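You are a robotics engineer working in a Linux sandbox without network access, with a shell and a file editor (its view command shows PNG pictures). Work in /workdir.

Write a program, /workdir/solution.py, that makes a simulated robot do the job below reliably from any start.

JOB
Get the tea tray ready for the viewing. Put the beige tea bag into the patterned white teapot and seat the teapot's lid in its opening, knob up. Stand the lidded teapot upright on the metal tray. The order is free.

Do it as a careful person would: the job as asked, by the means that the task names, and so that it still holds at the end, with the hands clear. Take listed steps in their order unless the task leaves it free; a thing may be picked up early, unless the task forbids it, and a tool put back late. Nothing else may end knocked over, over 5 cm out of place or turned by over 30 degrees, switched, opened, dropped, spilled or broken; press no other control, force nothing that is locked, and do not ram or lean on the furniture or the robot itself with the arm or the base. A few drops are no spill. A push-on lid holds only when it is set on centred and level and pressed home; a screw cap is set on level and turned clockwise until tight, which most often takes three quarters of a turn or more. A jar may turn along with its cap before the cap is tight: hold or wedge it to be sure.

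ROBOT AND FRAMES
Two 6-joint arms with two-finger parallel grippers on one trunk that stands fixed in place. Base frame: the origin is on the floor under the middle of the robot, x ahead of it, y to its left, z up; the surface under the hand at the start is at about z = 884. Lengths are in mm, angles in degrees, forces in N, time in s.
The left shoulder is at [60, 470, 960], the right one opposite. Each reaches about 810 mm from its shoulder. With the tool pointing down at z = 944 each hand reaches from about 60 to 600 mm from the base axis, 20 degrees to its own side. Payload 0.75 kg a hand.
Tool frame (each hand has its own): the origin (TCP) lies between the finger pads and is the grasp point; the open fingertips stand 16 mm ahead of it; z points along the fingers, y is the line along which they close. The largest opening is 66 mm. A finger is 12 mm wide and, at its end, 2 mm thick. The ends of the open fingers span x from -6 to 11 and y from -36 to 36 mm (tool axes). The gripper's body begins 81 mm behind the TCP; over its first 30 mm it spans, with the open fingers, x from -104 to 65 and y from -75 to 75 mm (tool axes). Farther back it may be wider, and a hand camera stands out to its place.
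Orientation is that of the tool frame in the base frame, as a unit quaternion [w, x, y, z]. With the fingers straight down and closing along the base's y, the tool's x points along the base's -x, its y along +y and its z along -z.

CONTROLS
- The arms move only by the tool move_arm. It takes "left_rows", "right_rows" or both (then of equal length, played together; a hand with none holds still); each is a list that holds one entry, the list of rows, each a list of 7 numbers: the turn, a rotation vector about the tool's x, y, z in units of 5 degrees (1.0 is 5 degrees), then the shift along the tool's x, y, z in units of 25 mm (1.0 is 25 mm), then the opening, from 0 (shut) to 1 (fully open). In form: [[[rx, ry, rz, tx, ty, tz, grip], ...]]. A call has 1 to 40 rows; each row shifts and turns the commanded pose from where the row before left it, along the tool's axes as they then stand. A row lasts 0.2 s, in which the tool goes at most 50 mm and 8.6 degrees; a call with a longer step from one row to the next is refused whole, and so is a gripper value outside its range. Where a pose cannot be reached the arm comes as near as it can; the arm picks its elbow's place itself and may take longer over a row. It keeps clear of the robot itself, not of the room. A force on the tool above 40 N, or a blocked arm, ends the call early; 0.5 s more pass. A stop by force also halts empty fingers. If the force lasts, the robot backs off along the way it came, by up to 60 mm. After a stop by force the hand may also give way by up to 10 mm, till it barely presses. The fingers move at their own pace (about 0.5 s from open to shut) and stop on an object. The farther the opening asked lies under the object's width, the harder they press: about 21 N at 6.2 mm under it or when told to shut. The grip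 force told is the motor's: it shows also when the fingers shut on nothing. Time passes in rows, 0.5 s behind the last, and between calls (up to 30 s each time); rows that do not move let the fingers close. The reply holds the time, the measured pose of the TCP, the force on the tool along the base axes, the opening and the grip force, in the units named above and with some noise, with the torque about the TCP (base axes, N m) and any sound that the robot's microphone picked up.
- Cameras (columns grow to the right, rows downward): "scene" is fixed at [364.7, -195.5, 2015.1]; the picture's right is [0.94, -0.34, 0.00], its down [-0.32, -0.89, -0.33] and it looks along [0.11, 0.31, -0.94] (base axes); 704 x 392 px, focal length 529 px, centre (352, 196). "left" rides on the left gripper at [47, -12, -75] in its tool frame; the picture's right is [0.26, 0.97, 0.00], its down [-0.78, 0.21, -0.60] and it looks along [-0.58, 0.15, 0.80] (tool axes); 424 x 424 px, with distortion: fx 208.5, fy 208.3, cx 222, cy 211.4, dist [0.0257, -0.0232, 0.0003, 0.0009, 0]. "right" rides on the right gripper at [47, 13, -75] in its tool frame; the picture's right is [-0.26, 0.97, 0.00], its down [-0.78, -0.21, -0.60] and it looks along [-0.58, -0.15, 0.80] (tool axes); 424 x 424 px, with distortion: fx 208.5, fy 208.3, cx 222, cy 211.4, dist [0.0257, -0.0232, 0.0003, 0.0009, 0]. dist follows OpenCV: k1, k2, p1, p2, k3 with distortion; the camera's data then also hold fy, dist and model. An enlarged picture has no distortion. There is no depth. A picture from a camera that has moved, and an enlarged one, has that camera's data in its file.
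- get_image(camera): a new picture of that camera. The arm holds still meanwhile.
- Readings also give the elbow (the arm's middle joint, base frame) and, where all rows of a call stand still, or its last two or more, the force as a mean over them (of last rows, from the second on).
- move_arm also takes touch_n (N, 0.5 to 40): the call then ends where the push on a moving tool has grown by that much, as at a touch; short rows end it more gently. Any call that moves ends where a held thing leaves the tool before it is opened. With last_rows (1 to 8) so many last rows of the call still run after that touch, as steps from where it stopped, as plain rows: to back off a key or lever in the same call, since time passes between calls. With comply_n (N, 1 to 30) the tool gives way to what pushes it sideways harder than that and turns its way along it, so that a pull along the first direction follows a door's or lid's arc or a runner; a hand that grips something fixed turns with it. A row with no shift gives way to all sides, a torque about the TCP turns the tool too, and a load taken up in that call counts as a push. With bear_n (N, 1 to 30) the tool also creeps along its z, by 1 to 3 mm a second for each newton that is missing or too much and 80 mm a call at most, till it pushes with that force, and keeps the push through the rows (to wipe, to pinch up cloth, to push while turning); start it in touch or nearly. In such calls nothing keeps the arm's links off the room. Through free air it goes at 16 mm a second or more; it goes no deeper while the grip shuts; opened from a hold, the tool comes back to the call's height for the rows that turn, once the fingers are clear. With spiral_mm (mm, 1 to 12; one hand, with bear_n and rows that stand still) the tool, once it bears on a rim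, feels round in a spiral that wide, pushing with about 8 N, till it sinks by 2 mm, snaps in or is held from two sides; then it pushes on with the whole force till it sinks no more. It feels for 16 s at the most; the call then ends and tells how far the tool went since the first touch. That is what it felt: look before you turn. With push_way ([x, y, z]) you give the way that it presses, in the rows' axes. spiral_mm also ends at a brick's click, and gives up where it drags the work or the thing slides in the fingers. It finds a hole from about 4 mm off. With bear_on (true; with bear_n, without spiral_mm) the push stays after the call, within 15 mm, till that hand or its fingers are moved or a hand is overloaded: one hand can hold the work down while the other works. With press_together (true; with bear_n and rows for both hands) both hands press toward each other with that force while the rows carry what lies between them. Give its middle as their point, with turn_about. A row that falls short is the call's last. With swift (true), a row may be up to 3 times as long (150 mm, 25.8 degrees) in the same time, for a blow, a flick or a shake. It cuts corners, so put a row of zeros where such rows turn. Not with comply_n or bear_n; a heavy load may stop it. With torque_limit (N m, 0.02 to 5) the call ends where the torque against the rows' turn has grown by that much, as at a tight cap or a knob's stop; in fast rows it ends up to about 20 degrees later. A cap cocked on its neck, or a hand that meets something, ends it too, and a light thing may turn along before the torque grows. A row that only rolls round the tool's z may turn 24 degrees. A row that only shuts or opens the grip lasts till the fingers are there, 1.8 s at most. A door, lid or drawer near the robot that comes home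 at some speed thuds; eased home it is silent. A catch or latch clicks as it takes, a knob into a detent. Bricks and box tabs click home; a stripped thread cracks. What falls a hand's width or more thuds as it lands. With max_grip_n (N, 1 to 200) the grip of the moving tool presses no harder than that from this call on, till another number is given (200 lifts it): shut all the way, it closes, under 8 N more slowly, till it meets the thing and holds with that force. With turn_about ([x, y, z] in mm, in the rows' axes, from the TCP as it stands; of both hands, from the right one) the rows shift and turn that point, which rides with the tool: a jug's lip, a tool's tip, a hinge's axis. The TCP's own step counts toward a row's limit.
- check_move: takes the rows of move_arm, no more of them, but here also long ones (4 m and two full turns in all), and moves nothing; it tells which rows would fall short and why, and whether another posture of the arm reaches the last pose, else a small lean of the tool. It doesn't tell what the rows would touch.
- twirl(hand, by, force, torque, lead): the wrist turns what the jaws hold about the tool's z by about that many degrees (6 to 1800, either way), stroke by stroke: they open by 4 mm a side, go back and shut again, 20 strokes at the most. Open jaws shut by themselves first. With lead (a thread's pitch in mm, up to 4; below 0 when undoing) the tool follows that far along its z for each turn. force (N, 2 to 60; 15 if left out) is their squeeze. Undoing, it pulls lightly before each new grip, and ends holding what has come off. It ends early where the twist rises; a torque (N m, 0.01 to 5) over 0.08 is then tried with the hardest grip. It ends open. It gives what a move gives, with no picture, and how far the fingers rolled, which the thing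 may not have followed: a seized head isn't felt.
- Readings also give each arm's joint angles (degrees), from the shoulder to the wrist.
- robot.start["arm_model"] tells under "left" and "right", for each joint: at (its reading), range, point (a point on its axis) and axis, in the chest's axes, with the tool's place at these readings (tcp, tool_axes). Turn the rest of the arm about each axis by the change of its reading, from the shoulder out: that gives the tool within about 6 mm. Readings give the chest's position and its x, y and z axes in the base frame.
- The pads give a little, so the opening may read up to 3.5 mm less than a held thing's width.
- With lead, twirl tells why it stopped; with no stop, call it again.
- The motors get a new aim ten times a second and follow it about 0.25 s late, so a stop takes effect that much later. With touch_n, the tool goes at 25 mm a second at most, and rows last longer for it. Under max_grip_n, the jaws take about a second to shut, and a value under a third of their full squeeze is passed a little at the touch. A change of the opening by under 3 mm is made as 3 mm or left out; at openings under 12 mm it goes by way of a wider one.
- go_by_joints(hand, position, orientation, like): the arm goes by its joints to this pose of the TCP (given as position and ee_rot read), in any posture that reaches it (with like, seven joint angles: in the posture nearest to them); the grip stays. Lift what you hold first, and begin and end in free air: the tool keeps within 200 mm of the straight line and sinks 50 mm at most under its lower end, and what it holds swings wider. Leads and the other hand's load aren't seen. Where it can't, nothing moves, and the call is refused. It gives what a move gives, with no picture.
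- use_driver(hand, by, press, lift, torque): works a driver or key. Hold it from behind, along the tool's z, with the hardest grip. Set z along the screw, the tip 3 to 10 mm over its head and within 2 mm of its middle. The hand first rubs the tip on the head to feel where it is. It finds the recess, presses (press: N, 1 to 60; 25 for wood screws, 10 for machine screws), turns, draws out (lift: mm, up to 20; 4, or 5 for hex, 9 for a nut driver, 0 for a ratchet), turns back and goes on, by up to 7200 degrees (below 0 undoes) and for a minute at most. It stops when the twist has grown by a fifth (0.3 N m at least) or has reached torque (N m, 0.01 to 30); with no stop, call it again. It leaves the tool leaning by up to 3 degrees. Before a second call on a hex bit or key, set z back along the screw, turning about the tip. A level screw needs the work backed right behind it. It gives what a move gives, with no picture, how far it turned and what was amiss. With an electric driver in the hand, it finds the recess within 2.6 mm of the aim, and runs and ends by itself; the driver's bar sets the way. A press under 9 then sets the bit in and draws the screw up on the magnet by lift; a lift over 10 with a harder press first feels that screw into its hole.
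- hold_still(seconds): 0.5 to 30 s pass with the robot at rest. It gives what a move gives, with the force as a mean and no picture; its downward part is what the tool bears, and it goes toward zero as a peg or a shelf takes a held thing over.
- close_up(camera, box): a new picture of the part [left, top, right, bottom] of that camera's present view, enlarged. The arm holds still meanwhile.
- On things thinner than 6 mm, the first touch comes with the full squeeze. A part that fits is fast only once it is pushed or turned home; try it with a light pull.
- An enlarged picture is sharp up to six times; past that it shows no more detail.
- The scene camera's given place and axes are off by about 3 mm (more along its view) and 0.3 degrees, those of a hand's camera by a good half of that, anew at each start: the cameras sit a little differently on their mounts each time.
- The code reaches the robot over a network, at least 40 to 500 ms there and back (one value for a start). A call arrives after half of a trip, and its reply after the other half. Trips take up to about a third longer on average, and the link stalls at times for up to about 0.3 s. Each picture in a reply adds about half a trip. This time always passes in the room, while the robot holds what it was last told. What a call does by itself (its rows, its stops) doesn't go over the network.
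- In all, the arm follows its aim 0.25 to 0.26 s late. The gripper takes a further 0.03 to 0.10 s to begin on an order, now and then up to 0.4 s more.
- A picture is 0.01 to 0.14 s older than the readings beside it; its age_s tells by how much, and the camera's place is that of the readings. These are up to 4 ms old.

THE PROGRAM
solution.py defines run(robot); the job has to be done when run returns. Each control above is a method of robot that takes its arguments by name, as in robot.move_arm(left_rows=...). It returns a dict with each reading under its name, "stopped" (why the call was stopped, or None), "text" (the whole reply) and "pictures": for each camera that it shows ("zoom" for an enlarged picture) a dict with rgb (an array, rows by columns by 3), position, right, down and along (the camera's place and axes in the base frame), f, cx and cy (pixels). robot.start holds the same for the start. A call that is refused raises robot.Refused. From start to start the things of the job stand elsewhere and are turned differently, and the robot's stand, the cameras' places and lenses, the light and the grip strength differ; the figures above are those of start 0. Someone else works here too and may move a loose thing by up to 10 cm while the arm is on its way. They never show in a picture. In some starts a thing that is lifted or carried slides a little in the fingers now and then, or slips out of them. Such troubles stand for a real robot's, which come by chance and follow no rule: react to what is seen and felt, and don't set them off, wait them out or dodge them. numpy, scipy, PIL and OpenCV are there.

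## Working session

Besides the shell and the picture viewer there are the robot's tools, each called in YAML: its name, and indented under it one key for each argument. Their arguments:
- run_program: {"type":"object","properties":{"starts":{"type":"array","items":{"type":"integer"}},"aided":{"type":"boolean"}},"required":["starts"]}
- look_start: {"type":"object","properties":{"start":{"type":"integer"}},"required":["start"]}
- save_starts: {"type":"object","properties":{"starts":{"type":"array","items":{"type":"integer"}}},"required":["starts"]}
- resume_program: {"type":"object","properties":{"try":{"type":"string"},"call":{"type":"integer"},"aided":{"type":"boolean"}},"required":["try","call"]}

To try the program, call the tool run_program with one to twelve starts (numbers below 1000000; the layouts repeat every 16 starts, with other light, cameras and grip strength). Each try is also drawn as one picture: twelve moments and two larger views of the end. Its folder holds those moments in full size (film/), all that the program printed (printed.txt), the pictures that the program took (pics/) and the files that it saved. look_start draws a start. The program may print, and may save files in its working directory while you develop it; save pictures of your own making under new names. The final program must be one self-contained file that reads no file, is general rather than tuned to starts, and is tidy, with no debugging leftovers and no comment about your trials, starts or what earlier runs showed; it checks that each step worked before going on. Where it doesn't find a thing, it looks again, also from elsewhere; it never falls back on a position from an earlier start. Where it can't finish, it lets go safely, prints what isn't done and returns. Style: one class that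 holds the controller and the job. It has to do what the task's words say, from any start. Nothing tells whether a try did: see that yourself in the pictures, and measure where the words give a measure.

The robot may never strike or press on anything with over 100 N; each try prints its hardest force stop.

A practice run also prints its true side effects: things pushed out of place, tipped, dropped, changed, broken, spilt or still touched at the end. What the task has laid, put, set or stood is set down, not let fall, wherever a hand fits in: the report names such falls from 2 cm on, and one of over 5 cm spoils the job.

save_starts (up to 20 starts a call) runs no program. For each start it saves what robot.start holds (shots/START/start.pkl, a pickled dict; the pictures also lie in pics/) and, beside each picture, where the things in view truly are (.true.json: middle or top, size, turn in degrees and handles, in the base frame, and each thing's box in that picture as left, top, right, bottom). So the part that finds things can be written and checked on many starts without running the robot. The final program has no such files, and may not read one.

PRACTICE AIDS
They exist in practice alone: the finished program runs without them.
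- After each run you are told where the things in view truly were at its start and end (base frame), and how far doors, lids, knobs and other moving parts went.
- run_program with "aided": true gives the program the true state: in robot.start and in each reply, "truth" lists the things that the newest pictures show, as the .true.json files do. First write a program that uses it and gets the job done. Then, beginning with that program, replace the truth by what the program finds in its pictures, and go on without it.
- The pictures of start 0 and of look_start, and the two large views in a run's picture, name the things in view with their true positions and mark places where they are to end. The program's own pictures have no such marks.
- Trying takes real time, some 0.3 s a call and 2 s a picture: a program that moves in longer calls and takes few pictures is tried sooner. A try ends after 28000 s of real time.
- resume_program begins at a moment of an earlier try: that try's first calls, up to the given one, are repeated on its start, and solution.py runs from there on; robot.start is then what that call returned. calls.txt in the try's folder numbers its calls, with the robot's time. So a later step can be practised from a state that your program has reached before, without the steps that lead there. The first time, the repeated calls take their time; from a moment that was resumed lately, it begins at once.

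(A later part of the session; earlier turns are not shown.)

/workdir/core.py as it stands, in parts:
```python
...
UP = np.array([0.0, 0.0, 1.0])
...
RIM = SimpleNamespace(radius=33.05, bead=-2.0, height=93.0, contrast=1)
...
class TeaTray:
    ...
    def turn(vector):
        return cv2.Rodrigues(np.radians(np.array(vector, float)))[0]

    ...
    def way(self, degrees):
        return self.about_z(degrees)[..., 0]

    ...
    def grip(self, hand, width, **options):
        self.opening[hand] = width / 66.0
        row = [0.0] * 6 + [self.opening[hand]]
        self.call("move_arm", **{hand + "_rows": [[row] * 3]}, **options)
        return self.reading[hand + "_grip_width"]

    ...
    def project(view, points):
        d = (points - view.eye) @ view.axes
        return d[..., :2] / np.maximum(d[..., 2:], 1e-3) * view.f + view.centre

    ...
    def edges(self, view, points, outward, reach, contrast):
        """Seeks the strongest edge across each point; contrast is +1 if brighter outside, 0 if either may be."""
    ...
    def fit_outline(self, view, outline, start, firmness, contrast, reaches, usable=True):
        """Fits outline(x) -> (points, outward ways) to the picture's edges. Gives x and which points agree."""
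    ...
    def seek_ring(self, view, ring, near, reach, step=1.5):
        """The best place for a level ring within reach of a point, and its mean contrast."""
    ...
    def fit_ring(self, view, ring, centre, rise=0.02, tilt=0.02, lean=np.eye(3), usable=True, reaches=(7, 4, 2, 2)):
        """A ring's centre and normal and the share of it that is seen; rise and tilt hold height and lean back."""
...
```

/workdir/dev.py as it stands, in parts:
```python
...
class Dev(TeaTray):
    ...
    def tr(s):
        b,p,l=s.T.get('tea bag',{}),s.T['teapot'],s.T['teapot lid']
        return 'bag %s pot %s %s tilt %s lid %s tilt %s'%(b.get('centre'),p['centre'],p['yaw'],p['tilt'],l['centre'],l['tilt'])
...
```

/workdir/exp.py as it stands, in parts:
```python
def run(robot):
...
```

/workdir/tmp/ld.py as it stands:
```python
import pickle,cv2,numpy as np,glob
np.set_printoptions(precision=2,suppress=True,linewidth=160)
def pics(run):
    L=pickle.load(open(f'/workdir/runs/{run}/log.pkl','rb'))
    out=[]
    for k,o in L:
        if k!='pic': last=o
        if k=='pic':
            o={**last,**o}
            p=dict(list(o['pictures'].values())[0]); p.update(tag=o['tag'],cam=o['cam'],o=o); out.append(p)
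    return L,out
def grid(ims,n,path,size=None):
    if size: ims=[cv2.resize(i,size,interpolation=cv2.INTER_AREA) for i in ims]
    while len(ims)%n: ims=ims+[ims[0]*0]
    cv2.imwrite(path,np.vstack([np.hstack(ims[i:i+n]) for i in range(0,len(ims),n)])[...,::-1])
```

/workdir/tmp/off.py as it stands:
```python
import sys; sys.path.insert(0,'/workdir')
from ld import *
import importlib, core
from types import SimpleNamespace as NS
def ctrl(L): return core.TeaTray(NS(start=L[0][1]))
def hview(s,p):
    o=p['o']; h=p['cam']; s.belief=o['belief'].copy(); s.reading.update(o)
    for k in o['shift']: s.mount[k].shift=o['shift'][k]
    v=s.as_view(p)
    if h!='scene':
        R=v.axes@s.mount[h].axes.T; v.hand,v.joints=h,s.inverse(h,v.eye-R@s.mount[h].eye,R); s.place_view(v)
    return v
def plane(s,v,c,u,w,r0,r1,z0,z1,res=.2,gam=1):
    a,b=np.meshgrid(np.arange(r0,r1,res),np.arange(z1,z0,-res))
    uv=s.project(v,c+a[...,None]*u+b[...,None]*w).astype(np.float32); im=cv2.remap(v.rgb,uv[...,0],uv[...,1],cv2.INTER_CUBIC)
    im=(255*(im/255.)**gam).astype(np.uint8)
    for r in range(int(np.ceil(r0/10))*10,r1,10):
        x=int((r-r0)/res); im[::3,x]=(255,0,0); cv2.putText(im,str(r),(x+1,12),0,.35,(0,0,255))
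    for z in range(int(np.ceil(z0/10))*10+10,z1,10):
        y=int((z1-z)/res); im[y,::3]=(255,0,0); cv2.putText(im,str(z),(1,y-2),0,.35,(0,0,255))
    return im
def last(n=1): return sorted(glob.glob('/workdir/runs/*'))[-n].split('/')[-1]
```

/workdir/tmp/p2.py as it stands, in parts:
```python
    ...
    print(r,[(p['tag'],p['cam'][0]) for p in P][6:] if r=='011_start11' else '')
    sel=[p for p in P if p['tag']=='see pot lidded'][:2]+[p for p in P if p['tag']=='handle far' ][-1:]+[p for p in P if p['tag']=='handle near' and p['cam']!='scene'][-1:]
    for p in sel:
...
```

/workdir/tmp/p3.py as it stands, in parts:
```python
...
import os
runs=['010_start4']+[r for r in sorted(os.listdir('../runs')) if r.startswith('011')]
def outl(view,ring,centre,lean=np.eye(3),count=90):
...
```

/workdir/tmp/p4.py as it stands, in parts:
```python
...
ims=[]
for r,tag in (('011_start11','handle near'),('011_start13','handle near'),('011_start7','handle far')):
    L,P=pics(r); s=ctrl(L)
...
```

View /workdir/tmp/a.png

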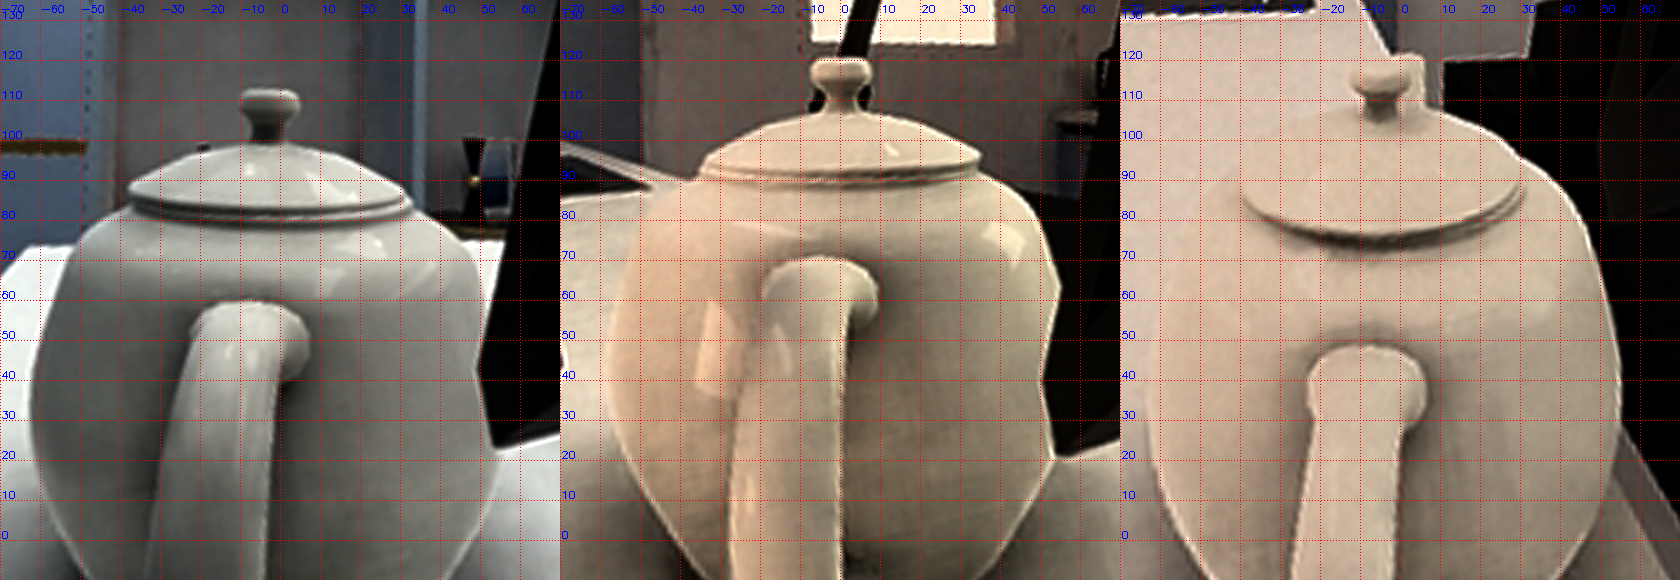

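```bash
cd /workdir/tmp && cat > p5.py <<'E'
from off import *
from scipy.optimize import least_squares
from core import *
import os
runs=['010_start4']+[r for r in sorted(os.listdir('../runs')) if r.startswith('011')]
# rings: radius,height,bead,contrast,hull
def outl(view,rings,centre,R,gap=3.):
    eye=R.T@(view.eye-centre); out=[]
    for i,(r,z,b,c,hull) in enumerate(rings):
        n=int(max(2*np.pi*(r+b)/gap,24)); a=np.arange(n)*2*np.pi/n
        sp=np.stack([np.cos(a),np.sin(a),0*a],1); pts=r*sp+z*UP
        o=np.cross(np.cross(UP,sp),eye-pts); o/=np.linalg.norm(o,axis=1,keepdims=True)
        sup=np.hypot(o[:,:1],o[:,1:2])*rings[:,0]+o[:,2:]*rings[:,1]+rings[:,2]
        own=np.sum(o*pts,1)+b
        keep=(own>=np.max(sup-1e3*(rings[:,4]==0),1)-.15) if hull else np.ones(n,bool)
        out.append(np.c_[sp,o,np.full(n,i)][keep])
    return np.vstack(out)
def pts(O,rings,centre,R):
    g=rings[O[:,6].astype(int)]
    return centre+(g[:,:1]*O[:,:3]+g[:,1:2]*UP+g[:,2:3]*O[:,3:6])@R.T,O[:,3:6]@R.T
Z=np.array([4,12,20,28,36,44,52,60,68,76,84.])
def model(par,kind):
    belly=[[r-3,z,3,0,1] for r,z in zip(par[:11],Z)]
    lid=lambda d:[[par[11],par[12]+d,par[13],0,0],[par[14],par[15]+d,par[16],0,0]]
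    return np.array({'open':belly+[[33.05,93,-2,1,0]],'lidded':belly+lid(87+par[17]),'lid':lid(0)}[kind])
par=np.array([40,47,52,55,56,56,55.5,54,52,48.5,42, 33,8,1.5, 4.5,29,3, 0.])
V=[]
for r in runs:
    L,P=pics(r); s=ctrl(L)
    for p in P:
        if p['cam']=='scene' or p['o'][p['cam']+'_grip_width']<60: continue
        kind={'see pot':'open','see pot lidded':'lidded','handle far':'lidded','handle near':'lidded','see lid':'lid'}.get(p['tag'])
        if not kind: continue
        v=hview(s,p); t=p['o']['T']['teapot']; c=np.r_[t['centre'][:2],t['centre'][2]-47]+2.8*s.way(t['yaw'])
        if kind=='lid': c=np.r_[p['o']['T']['teapot lid']['centre'][:2],885]
        R=np.eye(3)
        if kind=='open':
            x,_=s.seek_ring(v,RIM,c+93*UP,30); x,n,q=s.fit_ring(v,RIM,x)
            if q<.8: continue
            c=x-93*n; R=s.turn(np.degrees(np.cross(UP,n)))
        V.append(NS(v=v,c=c,R=R,kind=kind,tag=p['tag'],run=r,c0=c))
print(len(V))
def posefit(w,par,reaches):
    M=model(par,w.kind); O=outl(w.v,M,w.c,w.R); h=90*UP*(w.kind!='lid')
    f=lambda x:pts(O,M,w.c+x[:3]+w.R@h-s.turn([x[3],x[4],0])@w.R@h,s.turn([x[3],x[4],0])@w.R)
    x,ag=s.fit_outline(w.v,f,np.zeros(5),np.array([1e-2,1e-2,.05,.1,.1]),0,reaches)
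    R=s.turn([x[3],x[4],0])@w.R; w.c=w.c+x[:3]+w.R@h-R@h; w.R=R; w.q=ag.mean()
for it,reach in enumerate((5,4,3,2,2,2)):
    for w in V:
        if w.kind!='open' or it>2: posefit(w,par,(14,8,4) if it==0 else (reach,))
        M=model(par,w.kind); w.O=outl(w.v,M,w.c,w.R); w.e=s.edges(w.v,*pts(w.O,M,w.c,w.R),reach,0)
    p0=par.copy()
    def res(par): return np.concatenate([np.sum((s.project(w.v,pts(w.O,model(par,w.kind),w.c,w.R)[0])-w.e[0])*w.e[1],1)[w.e[2]>1] for w in V]+[(par-p0)*.5])
    par=least_squares(res,par,loss='cauchy',f_scale=.5,max_nfev=12).x; e=res(par); print(par,len(e),np.mean(abs(e)<.7).round(2),np.mean(abs(e)<1.5).round(2))
pickle.dump((par,[(w.c,w.R,w.q) for w in V]),open('bundle.pkl','wb'))
ims=[]
for w in V:
    if w.kind!='open': print(w.run[4:],w.tag,w.c-w.c0,np.degrees(w.R[:2,2]),round(w.q,2))
for w in [w for w in V if w.kind!='open'][2::5][:8]:
    im=(255*(w.v.rgb/255.)**2).astype(np.uint8).copy()
    for u in s.project(w.v,pts(w.O,model(par,w.kind),w.c,w.R)[0]): cv2.circle(im,tuple(int(round(k)) for k in u),0,(255,0,0),-1)
    ims.append(im)
grid(ims,4,'a.png')
E
time python3 p5.py
```

```text
77
[40.69 47.03 51.08 54.69 55.98 56.07 55.52 53.92 52.04 49.05 41.89 33.24  8.05  1.22  4.21 28.99  3.16 -0.31] 14269 0.46 0.61
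[42.18 47.03 50.9  54.52 55.94 56.13 55.63 54.07 52.   49.44 42.11 33.67  8.12  0.74  3.97 29.08  3.33 -0.73] 14098 0.5 0.65
[42.32 46.74 50.81 54.42 55.87 56.18 55.73 54.22 51.99 49.72 42.28 33.91  8.16  0.45  3.96 29.16  3.3  -1.  ] 13923 0.53 0.7
[42.35 46.66 50.71 54.39 55.75 56.2  55.78 54.35 52.06 49.78 42.36 34.01  8.16  0.32  4.05 29.33  3.19 -1.14] 13566 0.63 0.81
[42.34 46.67 50.63 54.35 55.68 56.21 55.82 54.43 52.14 49.83 42.45 34.03  8.15  0.27  4.18 29.48  3.04 -1.22] 13542 0.65 0.81
[42.33 46.66 50.61 54.31 55.62 56.25 55.87 54.49 52.17 49.88 42.52 34.04  8.15  0.23  4.26 29.59  2.95 -1.29] 13559 0.66 0.82
start4 see lid [-0.39  2.24 -0.51] [-1.69 -1.33] 0.82
start4 see lid [-0.32  0.94 -0.32] [-1.57 -1.19] 0.82
start4 see pot lidded [-0.7   0.06  2.41] [-0.02  1.69] 0.77
start4 see pot lidded [-0.75 -0.18  2.34] [-0.06  1.69] 0.73
start4 handle far [7.88 0.54 7.27] [-6.28 -2.54] 0.43
start4 see pot lidded [-0.6   0.54  1.4 ] [-1.73 -0.03] 0.42
start11 see lid [ 4.29  1.32 -2.89] [-1.26  1.94] 0.77
start11 see lid [ 3.99  5.62 -1.81] [-2.3  -0.76] 0.78
start11 see pot lidded [ 0.06 -3.25  1.34] [-0.    3.14] 0.7
start11 see pot lidded [ 0.49 -3.24  2.25] [-0.18  3.09] 0.65
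start11 handle far [ 0.92  2.21 -0.29] [ 0.98 -2.58] 0.59
start11 handle near [-2.66  3.83  0.12] [ 2.88 -2.73] 0.48
start11 see pot lidded [ 2.17 -2.08  1.92] [-1.32  2.31] 0.72
start11 see pot lidded [ 1.76 -3.    1.67] [-1.25  2.51] 0.72
start11 handle far [-2.87  0.71 -5.48] [0.1 1.2] 0.57
start11 handle near [-3.13  2.46 -5.34] [0.42 1.3 ] 0.42
start11 see pot lidded [1.39 4.64 2.49] [-0.23 -0.08] 0.58
start13 see lid [-1.74  0.55  0.28] [-1.79 -0.81] 0.78
start13 see lid [-2.36 -2.39  0.17] [-1.41  0.34] 0.66
start13 see pot lidded [0.67 0.43 2.42] [-0.38  0.61] 0.69
start13 see pot lidded [0.73 0.6  2.5 ] [-0.52  0.36] 0.7
start13 handle far [7.98 1.54 2.63] [-2.07  0.24] 0.55
start13 handle near [6.45 0.73 7.79] [-5.07 -0.44] 0.4
start13 see pot lidded [0.12 0.68 2.69] [-0.93 -0.05] 0.66
start13 see pot lidded [-0.3   0.89  2.33] [-0.77 -0.06] 0.68
start13 handle far [-4.21 -4.68  2.36] [0.75 1.04] 0.58
start13 handle near [-4.03 -6.    2.88] [0.47 0.88] 0.51
start13 see pot lidded [ 3.04 -1.26  1.73] [-2.3  -1.38] 0.5
start19 see lid [ 2.04 -0.06 -0.57] [-0.92  1.38] 0.77
start19 see lid [ 1.89 -0.1  -1.32] [-1.22 -0.88] 0.75
start19 see pot lidded [-0.85 -0.78  2.75] [1.21 1.54] 0.55
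start19 see pot lidded [3.7  0.66 2.79] [-2.71 -0.66] 0.36
start19 handle far [2.84 3.25 4.9 ] [-2.24  0.51] 0.53
start19 handle near [1.41 5.32 8.58] [-5.79 -0.55] 0.37
start25 see lid [ 0.45  5.37 -0.22] [-0.28 -1.18] 0.83
start25 see lid [ 0.71  3.44 -0.33] [-0.78 -0.75] 0.76
start25 see pot lidded [ 1.53 -0.1   2.65] [-1.33  1.13] 0.64
start25 see pot lidded [ 1.34 -0.18  2.01] [-1.14  1.14] 0.67
start25 handle far [ 7.22 -4.97  9.68] [-4.04  1.06] 0.46
start25 handle near [ 7.66 -5.87  2.32] [ 6.88 -0.2 ] 0.41
start25 see pot lidded [-0.82 -3.27 -2.27] [ 1.09 -1.34] 0.35
start7 see lid [7.51 0.   0.24] [-2.76  0.17] 0.8
start7 see lid [ 6.36 -0.23 -0.48] [-2.93  0.86] 0.57
start7 see pot lidded [-1.73 -4.28  2.55] [2.04 2.66] 0.46
start7 see pot lidded [-1.08 -5.    2.54] [1.7  2.99] 0.53
start7 handle far [ 1.57 -6.98  1.31] [1.76 2.94] 0.48
start7 handle near [ 1.89 -6.3   2.34] [1.5 3.2] 0.41
real	0m11.918s
user	0m16.702s
sys	0m0.264s
```

View /workdir/tmp/a.png

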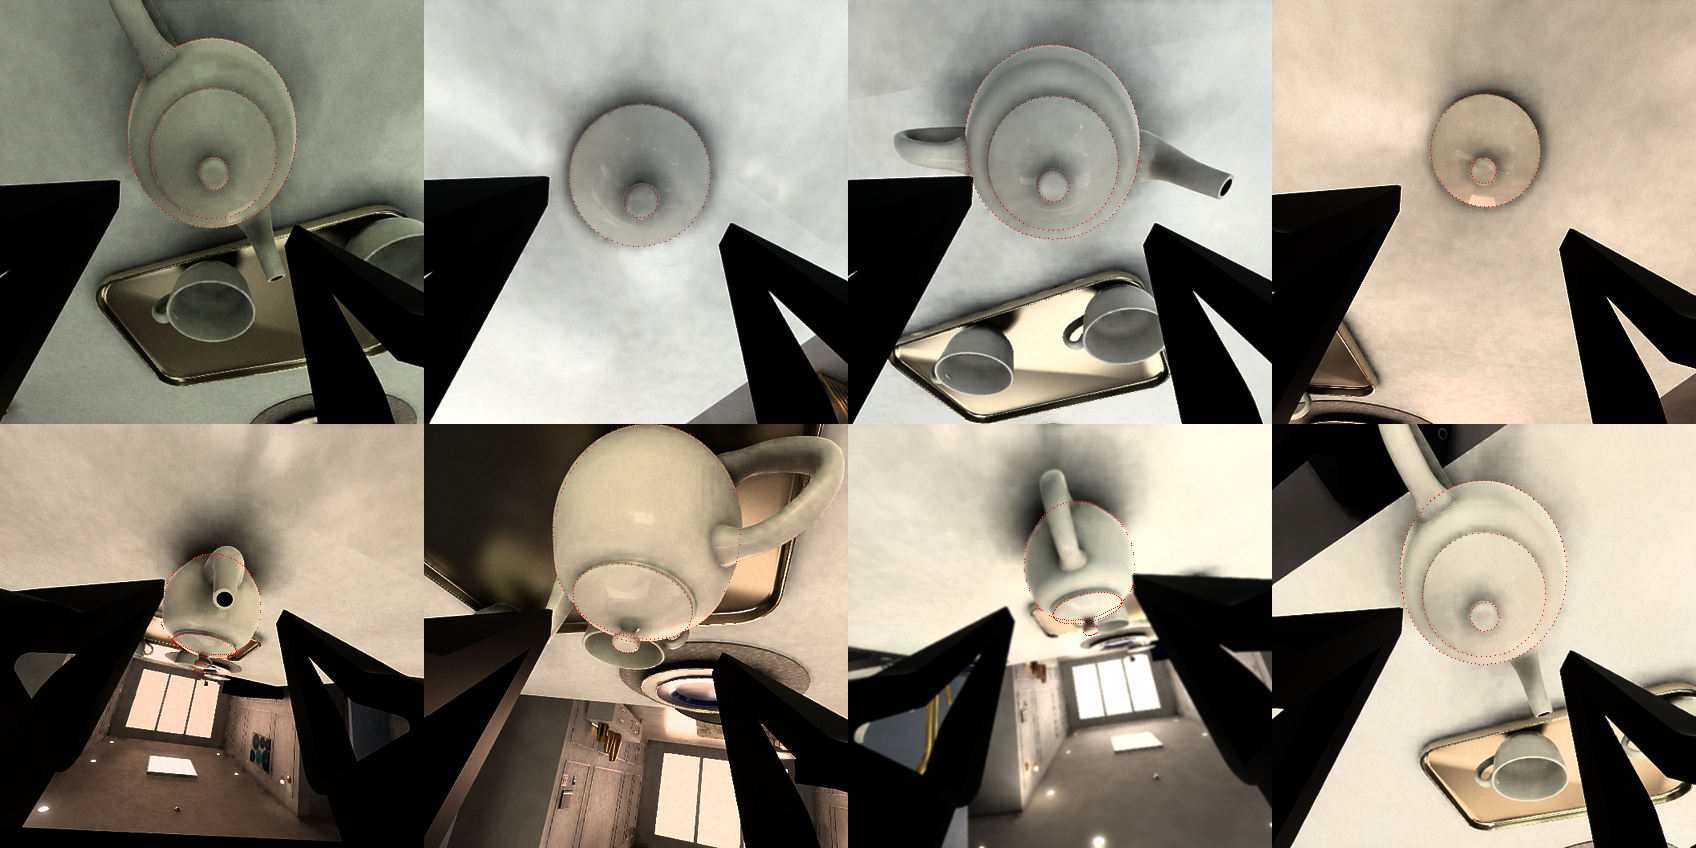

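```bash
cd /workdir/tmp
cat > p6.py <<'E'
from off import *
ims=[]
for r in ('011_start11','011_start19','011_start25'):
    L,P=pics(r)
    for tag in ('bag held','bag in','lid held','lid over','pot shut','pot carried'):
        p=[p for p in P if p['tag']==tag and p['cam']!='scene'][-1]
        im=np.array(p['rgb'])[30:330,62:382]; g=2 if tag!='bag in' else .7
        ims.append((255*(im/255.)**g).astype(np.uint8))
grid(ims,6,'a.png')
E
python3 p6.py
```

```text
(no output)
```

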